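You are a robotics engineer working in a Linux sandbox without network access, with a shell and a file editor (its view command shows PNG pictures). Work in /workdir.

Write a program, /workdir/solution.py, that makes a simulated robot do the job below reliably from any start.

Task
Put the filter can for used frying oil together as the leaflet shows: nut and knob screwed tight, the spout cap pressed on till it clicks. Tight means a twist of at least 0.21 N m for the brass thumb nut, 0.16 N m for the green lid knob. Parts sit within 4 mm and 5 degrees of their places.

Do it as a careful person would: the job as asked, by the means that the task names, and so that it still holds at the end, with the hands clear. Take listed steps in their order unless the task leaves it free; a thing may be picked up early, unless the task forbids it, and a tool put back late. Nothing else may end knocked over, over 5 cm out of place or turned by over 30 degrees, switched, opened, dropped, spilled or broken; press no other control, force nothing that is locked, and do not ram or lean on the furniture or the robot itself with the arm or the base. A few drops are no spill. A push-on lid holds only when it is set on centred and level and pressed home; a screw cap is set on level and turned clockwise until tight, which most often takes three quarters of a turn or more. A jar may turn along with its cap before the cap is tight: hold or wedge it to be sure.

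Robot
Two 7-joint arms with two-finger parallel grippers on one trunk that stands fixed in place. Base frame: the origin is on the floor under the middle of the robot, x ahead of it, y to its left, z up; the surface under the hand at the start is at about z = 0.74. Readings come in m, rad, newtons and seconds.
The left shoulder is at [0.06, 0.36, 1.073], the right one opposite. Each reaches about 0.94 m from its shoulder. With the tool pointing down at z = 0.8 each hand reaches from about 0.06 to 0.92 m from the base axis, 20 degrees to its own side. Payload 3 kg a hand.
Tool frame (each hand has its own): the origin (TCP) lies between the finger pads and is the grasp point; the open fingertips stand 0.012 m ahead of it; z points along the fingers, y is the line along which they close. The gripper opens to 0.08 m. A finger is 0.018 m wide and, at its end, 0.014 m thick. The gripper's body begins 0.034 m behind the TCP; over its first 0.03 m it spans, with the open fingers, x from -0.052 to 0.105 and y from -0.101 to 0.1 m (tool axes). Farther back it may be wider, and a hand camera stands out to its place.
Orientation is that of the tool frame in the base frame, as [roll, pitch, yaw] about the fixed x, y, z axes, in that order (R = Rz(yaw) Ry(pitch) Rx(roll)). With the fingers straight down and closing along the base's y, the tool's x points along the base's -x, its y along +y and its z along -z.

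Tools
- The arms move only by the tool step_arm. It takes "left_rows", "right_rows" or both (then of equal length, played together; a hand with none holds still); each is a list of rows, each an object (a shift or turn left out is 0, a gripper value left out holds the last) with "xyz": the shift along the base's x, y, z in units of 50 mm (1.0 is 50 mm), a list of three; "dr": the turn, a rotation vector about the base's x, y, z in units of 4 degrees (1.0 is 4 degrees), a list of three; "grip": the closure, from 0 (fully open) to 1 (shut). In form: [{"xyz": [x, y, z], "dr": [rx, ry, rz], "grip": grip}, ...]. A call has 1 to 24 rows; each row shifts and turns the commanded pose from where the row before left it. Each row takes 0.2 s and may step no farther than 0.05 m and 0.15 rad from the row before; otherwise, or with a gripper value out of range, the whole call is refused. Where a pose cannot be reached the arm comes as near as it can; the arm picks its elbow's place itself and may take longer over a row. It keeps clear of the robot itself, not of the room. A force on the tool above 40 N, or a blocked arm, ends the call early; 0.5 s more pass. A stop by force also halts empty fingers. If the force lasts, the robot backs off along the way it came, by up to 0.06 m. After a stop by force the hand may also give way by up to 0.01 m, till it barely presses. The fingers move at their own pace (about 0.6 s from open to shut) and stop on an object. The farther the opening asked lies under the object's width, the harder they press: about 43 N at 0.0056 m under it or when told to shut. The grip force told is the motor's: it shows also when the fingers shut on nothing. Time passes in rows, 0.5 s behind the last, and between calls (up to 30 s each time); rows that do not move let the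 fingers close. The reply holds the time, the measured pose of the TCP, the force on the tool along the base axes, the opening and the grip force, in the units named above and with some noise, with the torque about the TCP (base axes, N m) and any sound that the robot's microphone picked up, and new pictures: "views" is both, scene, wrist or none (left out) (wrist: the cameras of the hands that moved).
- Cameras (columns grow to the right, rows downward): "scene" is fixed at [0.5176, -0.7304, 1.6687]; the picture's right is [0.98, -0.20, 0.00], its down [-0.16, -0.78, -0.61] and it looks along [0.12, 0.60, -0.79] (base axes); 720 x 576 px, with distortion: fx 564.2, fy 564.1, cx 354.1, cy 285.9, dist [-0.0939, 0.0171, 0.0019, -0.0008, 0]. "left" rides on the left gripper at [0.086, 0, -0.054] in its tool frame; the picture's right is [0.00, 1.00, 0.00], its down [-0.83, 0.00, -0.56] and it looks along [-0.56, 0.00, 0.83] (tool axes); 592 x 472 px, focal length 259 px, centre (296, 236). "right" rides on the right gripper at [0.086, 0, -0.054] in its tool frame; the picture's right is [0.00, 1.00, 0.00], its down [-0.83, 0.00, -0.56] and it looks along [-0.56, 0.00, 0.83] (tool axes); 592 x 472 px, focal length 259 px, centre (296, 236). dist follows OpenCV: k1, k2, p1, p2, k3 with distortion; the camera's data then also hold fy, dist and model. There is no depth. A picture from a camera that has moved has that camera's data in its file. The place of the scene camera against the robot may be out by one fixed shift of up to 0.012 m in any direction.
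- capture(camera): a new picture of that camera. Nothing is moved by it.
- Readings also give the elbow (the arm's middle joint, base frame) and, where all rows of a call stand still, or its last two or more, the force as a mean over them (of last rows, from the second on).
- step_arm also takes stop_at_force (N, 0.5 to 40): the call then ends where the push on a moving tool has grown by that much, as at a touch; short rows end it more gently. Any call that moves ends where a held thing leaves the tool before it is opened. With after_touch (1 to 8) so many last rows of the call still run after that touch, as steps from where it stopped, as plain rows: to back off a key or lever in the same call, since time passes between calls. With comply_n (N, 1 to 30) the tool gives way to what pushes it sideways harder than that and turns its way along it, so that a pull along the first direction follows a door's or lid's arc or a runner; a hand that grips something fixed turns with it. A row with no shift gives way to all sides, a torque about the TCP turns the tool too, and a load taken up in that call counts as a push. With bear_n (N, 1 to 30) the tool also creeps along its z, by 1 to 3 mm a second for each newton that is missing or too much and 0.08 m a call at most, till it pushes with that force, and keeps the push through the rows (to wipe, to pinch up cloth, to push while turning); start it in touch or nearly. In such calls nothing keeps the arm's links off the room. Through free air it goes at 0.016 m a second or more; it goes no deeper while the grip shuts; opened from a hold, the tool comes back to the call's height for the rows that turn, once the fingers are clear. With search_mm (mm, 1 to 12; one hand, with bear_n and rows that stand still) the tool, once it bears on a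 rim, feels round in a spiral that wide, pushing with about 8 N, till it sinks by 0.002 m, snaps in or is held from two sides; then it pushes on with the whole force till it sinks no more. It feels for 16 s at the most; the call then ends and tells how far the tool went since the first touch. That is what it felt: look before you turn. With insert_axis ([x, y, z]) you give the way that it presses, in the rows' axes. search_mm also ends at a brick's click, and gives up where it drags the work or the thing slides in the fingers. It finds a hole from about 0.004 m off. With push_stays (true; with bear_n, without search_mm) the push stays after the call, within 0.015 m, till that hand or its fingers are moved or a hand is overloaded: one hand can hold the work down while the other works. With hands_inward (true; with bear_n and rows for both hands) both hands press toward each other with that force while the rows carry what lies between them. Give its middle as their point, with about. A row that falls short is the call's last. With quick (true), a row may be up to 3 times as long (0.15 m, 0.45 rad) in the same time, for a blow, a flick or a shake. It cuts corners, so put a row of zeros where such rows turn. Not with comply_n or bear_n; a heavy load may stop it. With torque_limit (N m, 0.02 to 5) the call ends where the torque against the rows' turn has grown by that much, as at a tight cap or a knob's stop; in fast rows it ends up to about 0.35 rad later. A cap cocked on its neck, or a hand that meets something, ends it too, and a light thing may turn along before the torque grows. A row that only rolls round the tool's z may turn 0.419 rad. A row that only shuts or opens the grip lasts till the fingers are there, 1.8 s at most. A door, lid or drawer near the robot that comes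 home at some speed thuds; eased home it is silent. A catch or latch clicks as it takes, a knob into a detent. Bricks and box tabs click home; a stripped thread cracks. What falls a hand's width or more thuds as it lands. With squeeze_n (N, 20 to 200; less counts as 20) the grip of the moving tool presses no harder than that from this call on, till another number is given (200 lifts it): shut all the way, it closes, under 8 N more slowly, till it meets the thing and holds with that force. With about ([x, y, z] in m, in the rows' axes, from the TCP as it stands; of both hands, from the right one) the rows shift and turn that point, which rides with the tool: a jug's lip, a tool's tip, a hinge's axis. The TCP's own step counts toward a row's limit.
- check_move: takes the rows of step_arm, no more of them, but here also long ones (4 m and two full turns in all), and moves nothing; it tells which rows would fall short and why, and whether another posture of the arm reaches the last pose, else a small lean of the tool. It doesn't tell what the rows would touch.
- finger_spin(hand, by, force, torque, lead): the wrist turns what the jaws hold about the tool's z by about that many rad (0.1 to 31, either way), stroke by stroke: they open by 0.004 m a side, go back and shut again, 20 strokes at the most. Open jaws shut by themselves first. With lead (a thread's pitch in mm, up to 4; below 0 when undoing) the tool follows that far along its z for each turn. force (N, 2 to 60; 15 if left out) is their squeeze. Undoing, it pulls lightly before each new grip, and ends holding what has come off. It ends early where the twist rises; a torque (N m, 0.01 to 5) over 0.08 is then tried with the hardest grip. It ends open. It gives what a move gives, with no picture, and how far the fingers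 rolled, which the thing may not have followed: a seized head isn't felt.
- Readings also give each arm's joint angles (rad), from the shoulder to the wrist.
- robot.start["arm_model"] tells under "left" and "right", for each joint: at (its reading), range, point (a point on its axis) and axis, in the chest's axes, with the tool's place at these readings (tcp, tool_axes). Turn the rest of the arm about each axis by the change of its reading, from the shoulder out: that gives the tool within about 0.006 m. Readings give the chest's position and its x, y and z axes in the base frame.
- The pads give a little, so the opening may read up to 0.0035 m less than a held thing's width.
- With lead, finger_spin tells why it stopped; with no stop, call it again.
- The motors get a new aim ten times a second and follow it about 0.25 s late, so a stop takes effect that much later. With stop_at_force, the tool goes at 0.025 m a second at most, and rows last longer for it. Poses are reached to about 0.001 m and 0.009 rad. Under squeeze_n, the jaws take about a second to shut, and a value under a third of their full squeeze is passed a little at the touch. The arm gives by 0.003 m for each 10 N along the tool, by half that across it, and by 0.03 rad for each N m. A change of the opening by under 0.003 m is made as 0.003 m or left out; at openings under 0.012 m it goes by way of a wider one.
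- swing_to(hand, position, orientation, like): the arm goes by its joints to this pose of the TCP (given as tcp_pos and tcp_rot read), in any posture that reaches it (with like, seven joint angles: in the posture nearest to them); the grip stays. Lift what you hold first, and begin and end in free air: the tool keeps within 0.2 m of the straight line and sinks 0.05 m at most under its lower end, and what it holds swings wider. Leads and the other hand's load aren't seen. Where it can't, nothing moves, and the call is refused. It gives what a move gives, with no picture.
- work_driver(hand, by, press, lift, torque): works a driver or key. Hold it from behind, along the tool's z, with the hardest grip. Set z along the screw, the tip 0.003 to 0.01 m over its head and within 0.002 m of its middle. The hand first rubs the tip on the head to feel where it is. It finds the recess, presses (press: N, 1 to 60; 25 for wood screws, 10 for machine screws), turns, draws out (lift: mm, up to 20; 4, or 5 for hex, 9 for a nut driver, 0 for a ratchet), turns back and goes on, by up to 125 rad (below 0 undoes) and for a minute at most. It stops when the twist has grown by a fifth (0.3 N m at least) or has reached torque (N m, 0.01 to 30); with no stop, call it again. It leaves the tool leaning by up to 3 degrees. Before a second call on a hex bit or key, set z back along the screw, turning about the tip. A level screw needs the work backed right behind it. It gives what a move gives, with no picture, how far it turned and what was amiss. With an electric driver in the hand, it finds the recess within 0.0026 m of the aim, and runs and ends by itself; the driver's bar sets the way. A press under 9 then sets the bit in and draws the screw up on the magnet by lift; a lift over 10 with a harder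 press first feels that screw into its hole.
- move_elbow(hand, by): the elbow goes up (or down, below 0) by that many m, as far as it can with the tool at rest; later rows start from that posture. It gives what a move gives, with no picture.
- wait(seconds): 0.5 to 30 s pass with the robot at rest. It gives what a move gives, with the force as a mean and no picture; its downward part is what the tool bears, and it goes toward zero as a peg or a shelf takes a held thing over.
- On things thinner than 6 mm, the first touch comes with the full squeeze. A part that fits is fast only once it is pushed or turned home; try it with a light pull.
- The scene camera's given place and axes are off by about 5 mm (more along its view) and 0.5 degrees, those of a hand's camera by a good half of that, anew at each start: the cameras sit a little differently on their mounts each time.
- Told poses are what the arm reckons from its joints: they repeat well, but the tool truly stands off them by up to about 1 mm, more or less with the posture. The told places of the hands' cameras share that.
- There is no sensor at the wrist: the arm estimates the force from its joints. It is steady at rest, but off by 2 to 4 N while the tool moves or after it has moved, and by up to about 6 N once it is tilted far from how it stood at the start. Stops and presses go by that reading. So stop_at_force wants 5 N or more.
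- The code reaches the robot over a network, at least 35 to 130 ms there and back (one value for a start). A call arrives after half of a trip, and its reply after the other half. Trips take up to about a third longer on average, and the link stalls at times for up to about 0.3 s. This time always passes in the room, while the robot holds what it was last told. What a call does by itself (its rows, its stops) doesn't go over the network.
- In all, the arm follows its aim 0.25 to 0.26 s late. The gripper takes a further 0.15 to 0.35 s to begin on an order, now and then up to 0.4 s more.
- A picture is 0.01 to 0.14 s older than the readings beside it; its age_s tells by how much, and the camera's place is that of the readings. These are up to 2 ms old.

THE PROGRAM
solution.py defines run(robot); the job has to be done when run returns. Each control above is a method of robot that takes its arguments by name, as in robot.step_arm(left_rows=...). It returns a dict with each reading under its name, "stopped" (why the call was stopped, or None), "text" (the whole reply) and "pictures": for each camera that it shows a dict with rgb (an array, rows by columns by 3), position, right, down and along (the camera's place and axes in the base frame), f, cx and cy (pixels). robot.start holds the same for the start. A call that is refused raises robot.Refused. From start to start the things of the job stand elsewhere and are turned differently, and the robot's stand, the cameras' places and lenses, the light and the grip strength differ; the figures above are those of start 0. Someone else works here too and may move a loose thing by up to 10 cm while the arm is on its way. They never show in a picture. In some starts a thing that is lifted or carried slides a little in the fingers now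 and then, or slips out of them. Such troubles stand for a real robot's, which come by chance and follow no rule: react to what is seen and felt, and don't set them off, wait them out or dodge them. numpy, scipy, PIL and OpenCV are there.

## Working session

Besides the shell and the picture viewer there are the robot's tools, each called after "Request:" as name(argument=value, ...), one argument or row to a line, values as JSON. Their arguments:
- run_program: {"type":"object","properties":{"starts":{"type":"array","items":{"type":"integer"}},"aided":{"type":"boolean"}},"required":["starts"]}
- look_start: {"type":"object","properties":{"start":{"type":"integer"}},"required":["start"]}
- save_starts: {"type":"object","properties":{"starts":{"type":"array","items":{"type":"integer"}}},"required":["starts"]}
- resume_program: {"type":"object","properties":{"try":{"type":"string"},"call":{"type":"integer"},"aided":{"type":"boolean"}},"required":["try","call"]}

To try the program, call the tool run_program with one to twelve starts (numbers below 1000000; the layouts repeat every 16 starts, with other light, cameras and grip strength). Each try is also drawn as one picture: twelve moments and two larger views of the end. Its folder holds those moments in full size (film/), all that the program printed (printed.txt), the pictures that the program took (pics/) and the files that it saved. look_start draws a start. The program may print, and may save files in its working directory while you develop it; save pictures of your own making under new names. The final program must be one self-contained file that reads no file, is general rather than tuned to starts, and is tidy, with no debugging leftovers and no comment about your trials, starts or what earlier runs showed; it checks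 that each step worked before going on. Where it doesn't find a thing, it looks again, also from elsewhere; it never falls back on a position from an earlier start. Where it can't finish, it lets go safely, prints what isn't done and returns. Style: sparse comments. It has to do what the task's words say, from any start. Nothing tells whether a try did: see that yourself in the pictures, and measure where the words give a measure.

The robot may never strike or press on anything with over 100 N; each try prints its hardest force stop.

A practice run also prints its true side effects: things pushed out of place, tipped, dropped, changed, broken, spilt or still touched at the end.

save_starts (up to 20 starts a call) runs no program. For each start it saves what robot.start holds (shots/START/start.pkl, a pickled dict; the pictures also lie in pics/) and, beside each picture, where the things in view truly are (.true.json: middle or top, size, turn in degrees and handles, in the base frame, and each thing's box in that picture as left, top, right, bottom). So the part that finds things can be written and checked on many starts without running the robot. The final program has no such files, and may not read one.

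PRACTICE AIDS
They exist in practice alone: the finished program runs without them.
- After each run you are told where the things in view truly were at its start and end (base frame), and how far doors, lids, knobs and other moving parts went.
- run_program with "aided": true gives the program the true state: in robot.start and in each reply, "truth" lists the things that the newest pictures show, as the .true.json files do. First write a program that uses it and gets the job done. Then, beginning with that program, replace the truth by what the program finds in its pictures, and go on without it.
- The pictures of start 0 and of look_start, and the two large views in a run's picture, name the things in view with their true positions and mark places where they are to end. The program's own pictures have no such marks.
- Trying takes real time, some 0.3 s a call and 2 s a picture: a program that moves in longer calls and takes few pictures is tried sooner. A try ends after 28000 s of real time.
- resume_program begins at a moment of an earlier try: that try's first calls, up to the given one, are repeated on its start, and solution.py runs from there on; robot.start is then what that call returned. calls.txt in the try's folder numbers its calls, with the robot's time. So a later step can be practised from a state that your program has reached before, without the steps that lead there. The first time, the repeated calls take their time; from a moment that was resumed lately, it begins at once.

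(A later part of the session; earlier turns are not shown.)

```bash
cd /workdir && cat src/d_fit.py src/e_find.py src/f_arm.py
```

```text
def seen_contour(part, pose, view, others):
    spacing = 3.5 * norm(part.middle(pose) - view.eye) / view.f
    points, tangents, sides = part.contour(pose, view.eye, spacing)
    keep = view.shows(points) & ~part.hides(pose, points, view.eye)
    for other, place in others:
        keep &= ~other.hides(place, points, view.eye)
    return points[keep], tangents[keep], sides[keep]


def shift_to_fit(part, pose, views, others, span):
    """The pose, shifted along the table by up to span to where its edges fit best."""
    steps = np.linspace(-span, span, 21)
    shifts = np.array([(x, y, 0) for x in steps for y in steps])
    score = -norm(shifts, axis=1) / span
    for view in views:
        points, tangents, sides = seen_contour(part, pose, view, others)
        if len(points):
            uv, n, slope = view.across(points, tangents)
            off = shifts @ slope.T
            s, c = view.contrast(uv, n, sides, int(min(np.abs(off).max(), 80)) + 1)
            c = cv2.GaussianBlur(c, (9, 1), 1.5)
            score += c[np.arange(len(uv)), np.clip(np.rint((off - s[0]) * 2).astype(int), 0, len(s) - 1)].sum(1)
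    return Pose(pose.foot + shifts[score.argmax()], pose.axis)


def fit(part, guess, views, others=(), give=(0.01, 0.01, 0.004), lean=(0.1, 0.1, 0.1), axes=np.eye(3),
        reaches=(5, 4, 3, 2, 2, 2)):
    """Fits a part's edges to the pictures; give and lean tell how sure the guess is, along and about axes."""
    prior = np.zeros((6, 6))
    prior[:3, :3], prior[3:, 3:] = (axes * vec(*give) ** -2) @ axes.T, (axes * vec(*lean) ** -2) @ axes.T
    pose, moved = guess, np.zeros(6)
    for reach in reaches:
        J, misfit = [np.zeros((0, 6))], [np.zeros(0)]
        for view in views:
            points, tangents, sides = seen_contour(part, pose, view, others)
            if len(points):
                uv, n, slope = view.across(points, tangents)
                off, strength = view.edges(uv, n, sides, reach)
                sure = strength / (0.3 * reach)
                J.append(np.c_[slope, np.cross(points - part.middle(pose), slope)] * sure[:, None])
                misfit.append(off * sure)
        across = np.eye(3) - np.outer(pose.axis, pose.axis)
        J = np.vstack(J)
        moved += robust_step(np.c_[J[:, :3], J[:, 3:] @ across], np.concatenate(misfit), prior, moved)
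        axis = rot(moved[3:]) @ guess.axis
        pose = Pose(part.middle(guess) + moved[:3] - axis * part.height / 2, axis)
    return pose


def support(part, pose, views, others=()):
    """For each edge point that ought to show, how well the pictures bear it out, from 0 to 1."""
    found = [np.zeros(0)]
    for view in views:
        points, tangents, sides = seen_contour(part, pose, view, others)
        if len(points):
            off, strength = view.edges(*view.across(points, tangents)[:2], sides, 2)
            found.append(strength * np.exp(-0.5 * (off / 1.1) ** 2))
    return np.concatenate(found)


def quality(part, pose, views, others=()):
    found = support(part, pose, views, others)
    return found.sum() / (len(found) + 5)
CELL = 0.0025
GRID = np.stack(np.meshgrid(np.arange(0.2, 1.15, CELL), np.arange(-0.72, 0.78, CELL), [0.0], indexing="ij"), -1)[:, :, 0]


def from_above(view, image, z):
    """The image as it falls on the level z of the grid, and where it does."""
    uv = view.pixel(GRID + z * UP)
    known = (sample(view.free.astype(np.float32), uv) > 0.99) & view.inside(uv)
    return sample(image.astype(np.float32), uv), known.astype(np.float32)


def share_from_above(views, colour, z):
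    maps = [from_above(view, view.mask(colour), z) for view in views]
    return sum(m * known for m, known in maps) / (sum(known for _, known in maps) + 0.01)


def proposals(part, views, base, count=3):
    """Likely places of a part: small ones by their colour, large ones by their rim."""
    r, h = part.outline[part.outline[:, 0].argmax()]
    n = int((2.3 if part.small else 1.1) * r / CELL)
    x, y = np.mgrid[-n:n + 1, -n:n + 1] * CELL
    radius, total, weight = np.hypot(x, y), 0, 0.3

    def over(image, kernel):
        return cv2.filter2D(image, -1, np.float32(kernel), borderType=cv2.BORDER_CONSTANT)

    for view in views:
        if part.small:
            mask, known = from_above(view, view.mask(part.name), base + part.height / 2)
            core, around = radius < r, (radius > 1.7 * r) & (radius < 2.3 * r)
            total += over(mask * known, core / core.sum() - around / around.sum())
        else:
            grey, known = from_above(view, np.log(view.tones[..., 0] + 15), base + h)
            slope = cv2.Sobel(grey, -1, 1, 0) * 1j + cv2.Sobel(grey, -1, 0, 1)
            edge = slope ** 2 / (np.abs(slope) ** 2 + 0.3) * known
            core = np.exp(-0.5 * ((radius - r) / CELL) ** 2)
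            ring = core / core.sum() * np.exp(2j * np.arctan2(y, x))
            total += over(np.float32(edge.real), ring.real) + over(np.float32(edge.imag), ring.imag)
        weight += over(known, core / core.sum())
    score, found = total / weight, []
    while len(found) < count and score.max() > 0.06:
        found.append(GRID[np.unravel_index(score.argmax(), score.shape)] + base * UP)
        score[norm(GRID[..., :2] - found[-1][:2], axis=2) < max(0.03, 0.6 * r)] = 0
    return found


def colour_match(part, pose, views):
    """How well the part's colour fills its outline and, for a small part, keeps within it."""
    both, either = 0, 1
    for view in views:
        if view.shows(part.middle(pose)[None])[0]:
            drawn = np.zeros(view.free.shape, np.uint8)
            hull = cv2.convexHull(np.rint(view.pixel(part.surface(pose)) * 8).astype(np.int32))
            cv2.fillConvexPoly(drawn, hull, 1, shift=3)
            inside = drawn > 0
            if part.small:
                span = part.radius * view.f / norm(pose.foot - view.eye)
                cv2.polylines(drawn, [hull], True, 1, int(np.clip(span, 2, 30)), shift=3)
            coloured = view.mask(part.name) & (drawn > 0) & view.free
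            both += (coloured & inside).sum()
            either += (coloured | inside & view.free).sum()
    return both / either


def resting_poses(part, spot, ground):
    """The ways in which the part may rest at the spot, each with a bonus for being likely."""
    under = ground(spot + part.radius * circle(16))
    middle = flat(spot) + (under.mean() + part.height / 2) * UP
    yield Pose(middle - part.height / 2 * UP, UP), 0.04
    if np.ptp(under) > 0 and part not in (NUT, KNOB, CAP):
        axis = unit(UP - 0.16 * unit((under - under.mean()) @ circle(16)))
        yield Pose(middle - part.height / 2 * axis, axis), 0.03
    if part.small:
        for way in circle(12 if part in (KNOB, CAP) else 7):
            axis = unit(way + 0.25 * UP * (part is KNOB))
            yield Pose(flat(spot) + (under.min() + part.radius) * UP - part.height / 2 * axis, axis), 0
    if part in (KNOB, CAP):
        yield Pose(middle + part.height / 2 * UP, -UP), 0


def settle(part, spot, views, ground, others=(), lift=0):
    """The score and the pose, near the spot and about lift above the ground, that explains the pictures best."""
    ranked = []
    for (foot, axis), bonus in resting_poses(part, spot, ground):
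        pose = shift_to_fit(part, Pose(foot + lift * UP, axis), views, others, 0.012 if part.small else 0.02)
        ranked.append((likeness(part, pose, views, others) + bonus, pose, bonus))
    best = (0, None)
    for _, pose, bonus in sorted(ranked, key=lambda r: -r[0])[:5]:
        pose = fit(part, pose, views, others, give=(0.01, 0.01, 0.003), lean=(0.1, 0.1, 0.25))
        best = max(best, (likeness(part, pose, views, others) + bonus, pose), key=lambda b: b[0])
    return best[0], best[1] and levelled(part, best[1], views, ground, others)


def levelled(part, pose, views, ground, others):
    """The pose fitted again as standing flat, if that is how the part seems to stand."""
    under = ground(pose.foot + (part.radius - 2 * MM) * circle(24))
    if pose.tilt() > (12 if part.radius < 0.02 else 3) * DEG or np.ptp(under) or abs(pose.foot[2] - under[0]) > 5 * MM:
        return pose
    guess = Pose(flat(part.middle(pose)) + under[0] * UP, UP)
    return fit(part, guess, views, others, give=(0.005, 0.005, 0.05 * MM), lean=(1e-4,) * 3, reaches=(3, 2, 2))


def wrong_end(pose, views):
    """How much speaks against the cap being this way round: its top is even, its open end is shaded inside."""
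    disc = np.vstack([r * circle(12) for r in vec(2, 4.5, 7) * MM]) @ swing(UP, pose.axis).T
    votes = []
    for view in views:
        facing = unit(view.eye - CAP.middle(pose)) @ pose.axis
        end = pose.at(CAP.height * (facing > 0)) + disc
        if abs(facing) > 0.35 and view.shows(end).all():
            spread = sample(view.colours[..., 0], view.pixel(end)).std()
            votes.append(np.clip((spread - 0.11) / 0.05, -1, 1) * np.sign(facing))
    return max(0, np.mean(votes)) if votes else 0


def likeness(part, pose, views, others):
    edges, colour = quality(part, pose, views, others), colour_match(part, pose, views)
    if part is CAP:
        edges -= 0.4 * wrong_end(pose, views)
    return (edges + colour) / 2 if part.small else edges * min(1, colour / 0.45)


def find_board(views, colour):
    """The corners of a drying board, or None."""
    mask = np.uint8(share_from_above(views, colour, TABLE + BOARD) > 0.55)
    mask = cv2.morphologyEx(mask, cv2.MORPH_OPEN, np.ones((5, 5), np.uint8))
    outlines = [c for c in cv2.findContours(mask, cv2.RETR_EXTERNAL, cv2.CHAIN_APPROX_SIMPLE)[0]
                if cv2.contourArea(c) * CELL ** 2 > 0.003]
    if outlines:
        return GRID[0, 0, :2] + cv2.boxPoints(cv2.minAreaRect(np.vstack(outlines)))[:, ::-1] * CELL
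    return None


def find_leaflet(views):
    """The middle of the leaflet's lower edge, and the level direction in which it leans away."""
    paper = np.float32(share_from_above(views, "paper", TABLE))
    along, found = np.linspace(-0.2, 0.2, 41)[:, None], []
    middles = GRID[200:330, 40:360:4].reshape(-1, 1, 3)
    for away in heading(np.arange(-10, 11) * DEG):
        line = middles + along * np.cross(UP, away)

        def cover(depth):
            return sample(paper, ((line + depth * away - GRID[0, 0]) / CELL)[..., 1::-1]).mean(1)

        score = (cover(0.004) + cover(0.02)) / 2 - cover(-0.005) - 1.5 * (middles[:, 0, 0] - 0.8)
        score[cover(0.004) - cover(-0.005) < 0.4] = -np.inf
        found.append((score.max(), middles[score.argmax(), 0] + TABLE * UP, away))
    score, foot, away = max(found, key=lambda f: f[0])
    return (foot, away) if np.isfinite(score) else None


def find_spout(foot, views, others):
    """The level direction from the can's axis to its spout."""
    ways = circle(180)
    marks = {"can": [(75, 47), (88, 58), (100, 72), (104, 84)],
             "handle": [(-80, 92), (-92, 92), (-104, 85), (-108, 65)]}
    score = 0
    for view, (colour, places) in product(views, marks.items()):
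        points = np.vstack([foot + (r * ways + h * UP) * MM for r, h in places])
        seen = view.shows(points)
        for part, pose in others:
            seen &= ~part.hides(pose, points, view.eye)
        hit = sample(view.mask(colour).astype(np.float32), view.pixel(points))
        score += ((hit - 0.4) * seen).reshape(len(places), -1).sum(0)
    return ways[sum(np.roll(score, k) for k in range(-2, 3)).argmax()]
# The hand behind its fingers, as boxes in the tool's frame: palm, plug, camera, wrist.
BODY_BOXES = np.array([
    [(-22, -101, -60), (22, 101, -34)], [(-32, -103, -115), (32, 103, -50)], [(-52, -18, -85), (-25, 18, -46)],
    [(25, -10, -95), (75, 10, -60)], [(72, -20, -90), (113, 20, -48)], [(-75, -75, -160), (75, 75, -122)],
    [(-55, -55, -290), (55, 55, -105)]]) * MM
ROLL_MIDDLE, ROLL_SPAN = -0.785, 2.6


def shoulder(name):
    return vec(0.06, 0.36 * SIDE[name], 1.073)


def posture(name, p, R):
    """The arm's stretch, its wrist's bend and its last joint's angle from mid-range, with the elbow up."""
    z = R[:, 2]
    neck = p - 0.207 * z - shoulder(name)
    forearm = unit(flat(neck))
    for _ in range(3):
        out = unit(forearm - (forearm @ z) * z)
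        wrist = neck - 0.088 * out
        stretch = norm(wrist)
        dip = np.arccos(min((stretch ** 2 + 0.0476) / (0.7856 * stretch), 1)) + 0.2116 - np.arcsin(wrist[2] / stretch)
        forearm = np.cos(dip) * unit(flat(wrist)) - np.sin(dip) * UP
    roll = SIDE[name] * np.arctan2(-out @ R[:, 1], -out @ R[:, 0])
    return stretch, between(forearm, z) * np.sign(out @ flat(neck)), wrap(roll - ROLL_MIDDLE)


def strain(name, p, R):
    """How awkward a pose is for the arm; infinite where it is out of reach."""
    stretch, bend, roll = posture(name, p, R)
    if not (0.3 < stretch < 0.712 and 0.25 < bend < 2.2 and abs(roll) < ROLL_SPAN):
        return np.inf
    return (max(0, stretch - 0.65) / 0.04) ** 2 + (max(0, 0.6 - bend) / 0.3) ** 2 + (roll / ROLL_SPAN) ** 4


def way(name, start, end, stride):
    """Poses from start to end, turning the way round that the last joint allows."""
    (p0, R0), (p1, R1) = start, end
    lean0, lean1 = (rotvec(swing(-UP, R[:, 2])) for R in (R0, R1))
    yaw0, yaw1 = bearing(-(rot(-lean0) @ R0)[:, 0]), bearing(-(rot(-lean1) @ R1)[:, 0])
    rolled = SIDE[name] * (posture(name, *end)[2] - posture(name, *start)[2])
    turn = rolled + wrap(yaw1 - yaw0 - rolled)
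    count = int(max(norm(p1 - p0) / stride, (abs(turn) + norm(lean1 - lean0)) / min(4 * stride, 0.14))) + 1
    return [(p0 + t * (p1 - p0), rot(lean0 + t * (lean1 - lean0)) @ rot((yaw0 + t * turn) * UP) @ DOWN)
            for t in np.linspace(0, 1, count + 1)]


def row(shift=(0, 0, 0), turn=(0, 0, 0)):
    return {"xyz": [float(s) / 0.05 for s in shift], "dr": [float(t) / (4 * DEG) for t in turn]}


def hand_boxes(opening, load=None):
    fingers = FINGER_BOXES[:4] + [0, opening / 2, 0]
    boxes = [fingers, np.sort(fingers * [1, -1, 1], axis=1), BODY_BOXES]
    if load:
        points = load.part.surface(load.hold)
        boxes.append([[points.min(0), points.max(0)]])
    return np.vstack(boxes)


def box_points(boxes, count=2):
    shares = np.array(list(product(np.linspace(0, 1, count), repeat=3)))
    return (boxes[:, :1] + shares * (boxes[:, 1:] - boxes[:, :1])).reshape(-1, 3)


# A held part, its pose in the tool's frame, and the pose that the hand's camera then makes of it.
Load = namedtuple("Load", "part hold seen")


class Arm:
    """One arm with its gripper and camera."""

    def __init__(self, robot, name, readings):
        self.robot, self.name, self.readings = robot, name, readings
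        self.camera = Camera(robot.start["pictures"][name])
        self.load, self.sounds = None, []

    def read(self, key):
        return np.array(self.readings[f"{self.name}_{key}"], float)

    @property
    def p(self):
        return self.read("tcp_pos")

    @property
    def R(self):
        return Rotation.from_euler("xyz", self.read("tcp_rot")).as_matrix()

    @property
    def opening(self):
        return float(self.read("opening"))

    def call(self, control, **arguments):
        try:
            self.readings.update(control(**arguments))
        except self.robot.Refused as refusal:
            raise Trouble(refusal) from refusal
        self.sounds += [line for line in self.readings["text"].splitlines() if line.startswith("heard")]

    def step(self, rows, **options):
        """Plays the rows; returns why they were stopped, if they were."""
        for k in range(0, len(rows), 24):
            self.call(self.robot.step_arm, **{self.name + "_rows": rows[k:k + 24]}, **options)
            if self.readings["stopped"]:
                break
        stopped = self.readings["stopped"]
        if self.load and self.opening < max(0.5 * MM, GRIPS[self.load.part].width - 6 * MM):
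            lost, self.load = self.load.part, None
            raise Lost(f"the {lost.name} slipped out of the fingers")
        return stopped

    def follow(self, poses):
        stopped = self.step([row(p1 - p0, rotvec(R1 @ R0.T)) for (p0, R0), (p1, R1) in zip(poses, poses[1:])])
        if stopped:
            raise Lost(stopped)

    def shift(self, by, stride=0.01):
        self.follow(way(self.name, (self.p, self.R), (self.p + by, self.R), stride))

    def move(self, p, R, within=0.4 * MM, stride=0.02):
        """Goes straight to the pose and takes out what error is left."""
        for _ in range(4):
            if norm(self.p - p) < within and norm(rotvec(R @ self.R.T)) < 12 * within:
                return
            self.follow(way(self.name, (self.p, self.R), (p, R), stride))
        if norm(self.p - p) > within + 2 * MM or norm(rotvec(R @ self.R.T)) > 12 * within + 0.03:
            raise Trouble(f"the {self.name} hand fell short of its aim")

    def feel(self, by, stride=1.5 * MM, force=6):
        """Shifts the tool until it touches something; returns whether it did."""
        count = int(norm(by) / stride) + 1
        return bool(self.step([row(by / count)] * count, stop_at_force=force))

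    def grip(self, opening):
        self.load = None
        self.step([{"grip": float(np.clip(1 - opening / 0.08, 0, 1))}])

    def raise_elbow(self):
        if abs(self.read("joint angles")[6] - ROLL_MIDDLE - posture(self.name, self.p, self.R)[2]) > 0.25:
            self.call(self.robot.move_elbow, hand=self.name, by=0.3)

    def look(self):
        self.step([row()], views="wrist")
        return View(self.readings["pictures"][self.name]["rgb"], self.camera, self.p, self.R, self.opening, self.load)
```

```bash
cd /workdir && cat src/g_scene.py src/h_plan.py
```

```text
# The middle lines of the spout and the handle: distance from the can's axis toward the spout, and height.
CAN_TUBES = np.array([(65, 39), (75, 47), (88, 58), (97, 69), (103, 80), (-68, 92), (-80, 92), (-92, 92),
                      (-103, 85), (-106, 72), (-106, 58), (-102, 45), (-88, 32), (-72, 27)]) * MM
LEFT_WALL = 0.57


class Scene:
    """What is known of the things on the table."""

    def __init__(self):
        self.poses, self.fitted = {}, [CAN]
        self.boards, self.leaflet, self.spout = [], None, None

    def ground(self, points):
        z = np.full(len(points), TABLE)
        for a, b, _, d in self.boards:
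            shares = np.linalg.solve(np.c_[b - a, d - a], (points[:, :2] - a).T)
            z[((shares > 0) & (shares < 1)).all(0)] = TABLE + BOARD
        return z

    def others(self, part):
        return [(other, pose) for other, pose in self.poses.items() if other is not part]

    def top(self):
        """The uppermost large part of the can as it stands."""
        return [part for part in self.fitted if not part.small][-1]

    def height(self):
        return TABLE + max(part.seat + part.height for part in self.fitted)

    def seat(self, part):
        """Where a part belongs."""
        middle = flat(self.poses[self.top()].foot)
        return Pose(middle + SPOUT_REACH * self.spout * (part in (CAP, SPOUT)) + (TABLE + part.seat) * UP, UP)

    def put_can(self, middle):
        for part in self.fitted:
            self.poses[part] = Pose(flat(middle) + (TABLE + part.seat) * UP, UP)
        if CAP in self.fitted:
            self.poses[CAP] = self.seat(CAP)

    def rides(self, part):
        """Whether the part goes where the can goes."""
        return part in self.fitted or self.lift(part) > 0

    def shift_can(self, by):
        self.poses = {part: Pose(foot + flat(by) * self.rides(part), axis) for part, (foot, axis) in self.poses.items()}

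    def in_place(self, part):
        """Whether the part is on the can as it is when let go there."""
        if part not in self.poses:
            return False
        off = self.poses[part].foot - self.seat(part).foot
        high = (GRIPS[part].rest if part in THREADS else 0) + 2.5 * MM
        tilt = (8 if part.small else 4) * DEG
        return norm(off[:2]) < 8 * MM and -2.5 * MM < off[2] < high and self.poses[part].tilt() < tilt

    def lift(self, part):
        """How high the part is above the table, if it is not on it."""
        low = part.surface(self.poses[part])[:, 2].min() - TABLE
        return low * (low > 0.025)

    def beyond_leaflet(self, points):
        if self.leaflet is None:
            return points[..., 0] - 0.95
        foot, away = self.leaflet
        return (points - foot) @ away

    def cloud(self, without=None):
        """Points on everything that a hand has to keep clear of."""
        return np.vstack([self.can_cloud(without), self.rest_cloud(without)])

    def can_cloud(self, without=None):
        if CAN not in self.poses:
            return np.zeros((0, 3))
        points = [part.surface(pose) for part, pose in self.others(without) if self.rides(part)]
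        tubes = self.seat(CAN).foot + CAN_TUBES[:, :1] * self.spout + CAN_TUBES[:, 1:] * UP
        points += [tubes + 0.009 * d for d in np.vstack([np.eye(3), -np.eye(3)])]
        return np.vstack(points + [SPOUT.surface(self.seat(SPOUT))])

    def rest_cloud(self, without=None):
        points = [np.zeros((0, 3))]
        points += [part.surface(pose) for part, pose in self.others(without) if not self.rides(part)]
        for corners in self.boards:
            shares = np.linspace(0, 1, 50)[:, None, None]
            edge = (corners + shares * (np.roll(corners, 1, 0) - corners)).reshape(-1, 2)
            points.append(np.c_[edge, np.full(len(edge), TABLE + BOARD - 2 * MM)])
        if self.leaflet:
            foot, away = self.leaflet
            rise = 0.5 * away + 0.866 * UP
            points.append([foot - 0.008 * away + s * np.cross(UP, away) + t * rise
                           for s in np.arange(-0.25, 0.251, 0.0125) for t in np.arange(0, 0.33, 0.0125)])
        return np.vstack(points)

    def gap(self, cloud, boxes, p, R):
        """The least distance, up to 0.03 m, from the boxes at that pose of the tool to anything."""
        local = (cloud - p) @ R
        local = local[((local > boxes[:, 0].min(0) - 0.03) & (local < boxes[:, 1].max(0) + 0.03)).all(1), None]
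        outside = np.maximum(np.maximum(boxes[:, 0] - local, local - boxes[:, 1]), 0)
        corners = p + box_points(boxes) @ R.T
        return min(np.sqrt((outside ** 2).sum(2).min(initial=0.03 ** 2)),
                   (corners[:, 2] - self.ground(corners)).min() + 3 * MM,
                   LEFT_WALL - corners[:, 1].max(), 0.15 - self.beyond_leaflet(corners).max())

    def free_spots(self, part):
        """Level places between the arms where the part may be put down, the roomiest first."""
        cloud = self.cloud(part)
        tall = cloud[:, 2] > TABLE + 0.05
        spots = []
        for x, y in product(np.arange(0.4, 0.65, 0.02), np.arange(-0.16, 0.22, 0.02)):
            distance = norm(cloud[:, :2] - (x, y), axis=1)
            room = distance.min() - part.radius
            if room > 0.012:
                worth = min(room, 0.05) + 0.5 * min(distance[tall].min(), 0.13) - 0.15 * np.hypot(x - 0.5, y)
                spots.append((worth, vec(x, y, self.ground(vec(x, y, 0)[None])[0])))
        return [spot for _, spot in sorted(spots, key=lambda s: -s[0])]
# How a part is handled. Lengths in m from the part's axis and underside.
#   reach, tips: where the fingertips go; roll: the hand's outward lean along a sloping wall.
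#   width: the opening on the part; wide: the opening to come and go with.
#   lean: the most that the hand may lean, about its closing line, when the part is put in.
#   meet, rest: how far above its seat the part first meets the can, and is let go.
Grip = namedtuple("Grip", "reach tips roll width wide lean meet rest")
GRIPS = {part: Grip(*vec(*row_) * [MM, MM, DEG, MM, MM, DEG, MM, MM]) for part, row_ in {
    BOWL: (65.3, 59.5, 0, 2, 30, 31, 30, 0),
    CARTRIDGE: (0, 20.5, 0, 56.7, 67, 3, 41, 13.5),
    NUT: (0, 6.5, 0, 29.5, 44, 3, 12, 8),
    SIEVE: (57.7, 8.8, 13, 4.5, 30, 6, 24, 18),
    LID: (0, 18.5, 0, 25, 42, 26, 8, 0),
    KNOB: (0, 13.5, 0, 30.7, 46, 3, 12, 3),
    CAP: (0, 3, 0, 21, 36, 31, 13, 1)}.items()}
BANDS = {CARTRIDGE: 15 * MM, NUT: 11.5 * MM, KNOB: 21 * MM, CAP: 10 * MM}
# A thumb screw: the height at which it is held, the lead of its thread, the press that keeps
# what it is screwed to from turning along, and the twist to reach.
Thread = namedtuple("Thread", "held lead press twist")
THREADS = {NUT: Thread(19 * MM, 1.25 * MM, 15, 0.25), KNOB: Thread(25 * MM, 0.95 * MM, 16, 0.2)}
HANDLE_WIDTH, HANDLE_WIDE = 0.016, 0.044
HOVER = 0.05
SPINS = np.arange(24) * 15 * DEG
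X, Y = np.eye(3)[:2]

Plan = namedtuple("Plan", "cost name hold R")


def stands(pose):
    return pose.tilt() < 25 * DEG


def lean_of(hold):
    return np.arctan2(hold.axis[0], -hold.axis[2])


def holds(part, pose):
    """The poses in the tool's frame in which the part can be taken as it rests, each with a cost."""
    grip = GRIPS[part]
    if stands(pose):
        most = {SIEVE: 0, BOWL: 30, LID: 30}.get(part, 35)
        for lean, side in product(np.arange(-most, most + 1, 5) * DEG, (1, -1) if grip.reach else (1,)):
            point = vec(0, side * grip.reach, grip.tips + (10.5 * np.cos(lean) + 9 * abs(np.sin(lean))) * MM)
            yield 3 * abs(lean), Pose(0 * UP, UP).into(point, rot(-side * grip.roll * X) @ rot(lean * Y) @ DOWN)
    elif part.small:
        for lean, back in product(np.arange(-180, 180, 7.5) * DEG, vec(0, 3, 5, 7) * MM):
            R = rot(lean * Y) @ DOWN
            if abs(abs(lean) - pose.tilt()) < 52 * DEG:
                point = BANDS[part] * UP - (back + max(0, part.radius - 0.022)) * R[:, 2]
                yield 6 * abs(lean) + (back / 0.006) ** 2, Pose(0 * UP, UP).into(point, R)


def frame(axis, across):
    y = unit(across - (across @ axis) * axis)
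    return np.c_[np.cross(y, axis), y, axis]


def tool_poses(hold, pose):
    """Poses of the tool, all round the part's axis, that have the held part at that pose."""
    across = unit(np.cross(UP, pose.axis)) if pose.tilt() > 0.01 else Y
    there, held = frame(pose.axis, across), frame(hold.axis, Y)
    turns = [there @ rot(spin * UP) @ held.T for spin in SPINS]
    return [(pose.foot - R @ hold.foot, R) for R in turns]


def tool_pose(hold, pose, near):
    """The pose of the tool, turned least from near, that has the held part at that pose."""
    R = swing(near @ hold.axis, pose.axis) @ near
    return pose.foot - R @ hold.foot, R


def cheapest(options, extra):
    """The (cost, option) that is cheapest once extra(option), which is never negative, is added."""
    best = (np.inf, None)
    for cost, option in sorted(options, key=lambda o: o[0]):
        if cost >= best[0]:
            break
        best = min(best, (cost + extra(option), option), key=lambda b: b[0])
    return best


class Planner:
    """Chooses hands and their poses by reach and room."""

    def __init__(self, scene, cloud):
        self.scene, self.cloud = scene, cloud

    def tightness(self, boxes, poses, least, ample=0.012):
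        cost = 0
        for p, R in poses:
            gap = self.scene.gap(self.cloud, boxes, p, R)
            if gap < least:
                return np.inf
            cost = max(cost, 2 * max(0, 1 - gap / ample) ** 2)
        return cost

    def reach(self, name, part, hold, pose, least=2.5 * MM, bias=lambda p, R: 0):
        """The cost and the turn of the tool with which that hand best has the part at that pose."""
        boxes = hand_boxes(GRIPS[part].wide)
        options = [(strain(name, p, R) + strain(name, p - HOVER * R[:, 2], R) + bias(p, R), (p, R))
                   for p, R in tool_poses(hold, pose) if R[2, 2] < -0.6]
        cost, best = cheapest(options, lambda o: self.tightness(
            boxes, [(o[0] - back * o[1][:, 2], o[1]) for back in (0, 0.015, 0.035)], least))
        return cost, best and best[1]

    def put_in(self, name, part, hold):
        """The cost and the turn of the tool for putting the held part into its place."""
        if abs(lean_of(hold)) > GRIPS[part].lean:
            return np.inf, None
        # The cap's hand comes from the spout's side with its camera low, which leaves room for the other hand.
        if part is CAP and (SIDE[name] * self.scene.spout[1] < 0 or lean_of(hold) > 0):
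            return np.inf, None
        pose = Pose(self.scene.seat(part).at(GRIPS[part].rest + 8 * MM * (part is SIEVE)), UP)
        # A part that is screwed on starts with the wrist wound back.
        return self.reach(name, part, hold, pose, 0.1 * MM,
                          lambda p, R: 2 * (part in THREADS) * (1 - SIDE[name] * posture(name, p, R)[2] / ROLL_SPAN))

    def put_down(self, name, part, hold, spot):
        """The cost, the part's pose and the tool's turn for leaving the held part at the spot, as upright as may be."""
        lean, boxes = lean_of(hold), hand_boxes(GRIPS[part].wide)
        options = []
        for tip in np.arange(0, abs(lean) + 0.01 if part.small else 0.01, 6 * DEG):
            level = swing(DOWN @ rot(np.sign(lean) * tip * Y) @ hold.axis, UP) @ DOWN
            for R in (rot(spin * UP) @ level for spin in SPINS):
                pose = hold.out_of(0 * UP, R)
                p = spot - flat(part.middle(pose)) - part.surface(pose)[:, 2].min() * UP
                options.append((8 * tip + strain(name, p, R) + strain(name, p + 0.1 * UP, R), (p, R)))
        return cheapest(options, lambda o: self.tightness(boxes, [(o[0] + 3 * MM * UP, o[1])], 3 * MM))

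    def direct(self, part, pose):
        """The best way to take the part that lets the same hand put it in."""
        def total(option):
            name, hold = option
            cost = self.put_in(name, part, hold)[0]
            return cost if cost == np.inf else cost + self.reach(name, part, hold, pose)[0]

        cost, best = cheapest([(c, (name, hold)) for c, hold in holds(part, pose) for name in SIDE], total)
        return best and Plan(cost, *best, self.reach(best[0], part, best[1], pose)[1])

    def detour(self, part, pose):
        """The best way to take the part so as to put it down again where it can be taken better."""
        spots = self.scene.free_spots(part)
        if not (spots and self.direct(part, Pose(spots[0], UP))):
            return None

        def total(option):
            name, hold = option
            cost = self.reach(name, part, hold, pose)[0]
            return cost if cost == np.inf else cost + self.put_down(name, part, hold, spots[0])[0]

        cost, best = cheapest([(c, (name, hold)) for c, hold in holds(part, pose) for name in SIDE], total)
        return best and Plan(cost, *best, self.reach(best[0], part, best[1], pose)[1])

    def take(self, part):
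        pose = self.scene.poses[part]
        return stands(pose) and self.direct(part, pose) or not self.scene.in_place(part) and self.detour(part, pose)

    def slide(self, shift):
        """The hand, and its pose on the can's handle, with which the can slides freely by shift; or None."""
        scene, boxes = self.scene, hand_boxes(HANDLE_WIDE)
        steps = np.linspace(0, 1, int(norm(shift) / 0.01) + 2)[1:, None] * shift
        rest, can = cKDTree(scene.rest_cloud()), scene.can_cloud()
        room = [rest.query(can + step, distance_upper_bound=0.02)[0].min() for step in steps]
        if min(room) < min(0.008, rest.query(can)[0].min()):
            return None
        options = []
        for name, lean, half_turn in product(SIDE, vec(30, 40, 50, 60) * DEG, (0, np.pi)):
            R = rot(lean * np.cross(scene.spout, UP)) @ rot((bearing(scene.spout) + half_turn) * UP) @ DOWN
            p = scene.seat(CAN).foot + (68 * UP - 82 * scene.spout) * MM - 0.025 * R[:, 2]
            poses = [(p - HOVER * R[:, 2], R), (p, R), (p + shift, R)]
            options.append((lean + sum(strain(name, *pose) for pose in poses), (name, p, R)))
        clear = Planner(scene, rest.data)

        def tight(option):
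            _, p, R = option
            return (self.tightness(BODY_BOXES, [(p, R)], 3 * MM)
                    + clear.tightness(boxes, [(p + step, R) for step in [-HOVER * R[:, 2], *steps]], 5 * MM))

        return cheapest(options, tight)[1]

    def vantage(self, arm, part, pose, eyes, lowest, slant):
        """A pose of the hand from which the part shows well, from another side than from the eyes."""
        middle, boxes = part.middle(pose), hand_boxes(arm.opening, arm.load)
        outward, corners = unit(flat(middle - shoulder(arm.name))), box_points(boxes)
        others = self.scene.others(part)
        options = []
        for yaw, lean, aim in product(SPINS[::2], vec(0, 15, 30) * DEG, vec(34, 19, 4) * DEG):
            R = rot(lean * np.cross(outward, UP)) @ rot(yaw * UP) @ DOWN
            line = R @ vec(np.sin(aim), 0, -np.cos(aim))
            low = (corners - LENS) @ R[2]
            nearest = max(0.15 + 1.1 * part.radius, (lowest - middle[2] - low.min()) / line[2])
            for distance in (nearest, nearest + 0.06):
                p = middle + distance * line - R @ LENS
                cost = strain(arm.name, p, R) + 8 * distance + lean + 4 * (between(line, UP) - slant) ** 2
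                cost += sum(3 * max(0, 1 - between(line, unit(eye - middle)) / 0.9) for eye in eyes)
                cost += 0.15 * norm(rotvec(R @ arm.R.T)) + 2 * (1 - abs(unit(flat(line)) @ pose.axis)) * (not stands(pose))
                options.append((cost, (p, R)))

        def hidden(option):
            tight = self.tightness(boxes, [option], 0.015, 0.03)
            if tight == np.inf:
                return tight
            sight = Sight(arm.camera, *option, arm.opening, arm.load)
            points = part.contour(pose, sight.eye, 0.012)[0]
            points = points[~part.hides(pose, points, sight.eye)]
            seen = sight.shows(points)
            for other, place in others:
                seen &= ~other.hides(place, points, sight.eye)
            return tight + 5 * (1 - seen.mean())

        return cheapest(options, hidden)[1]
```

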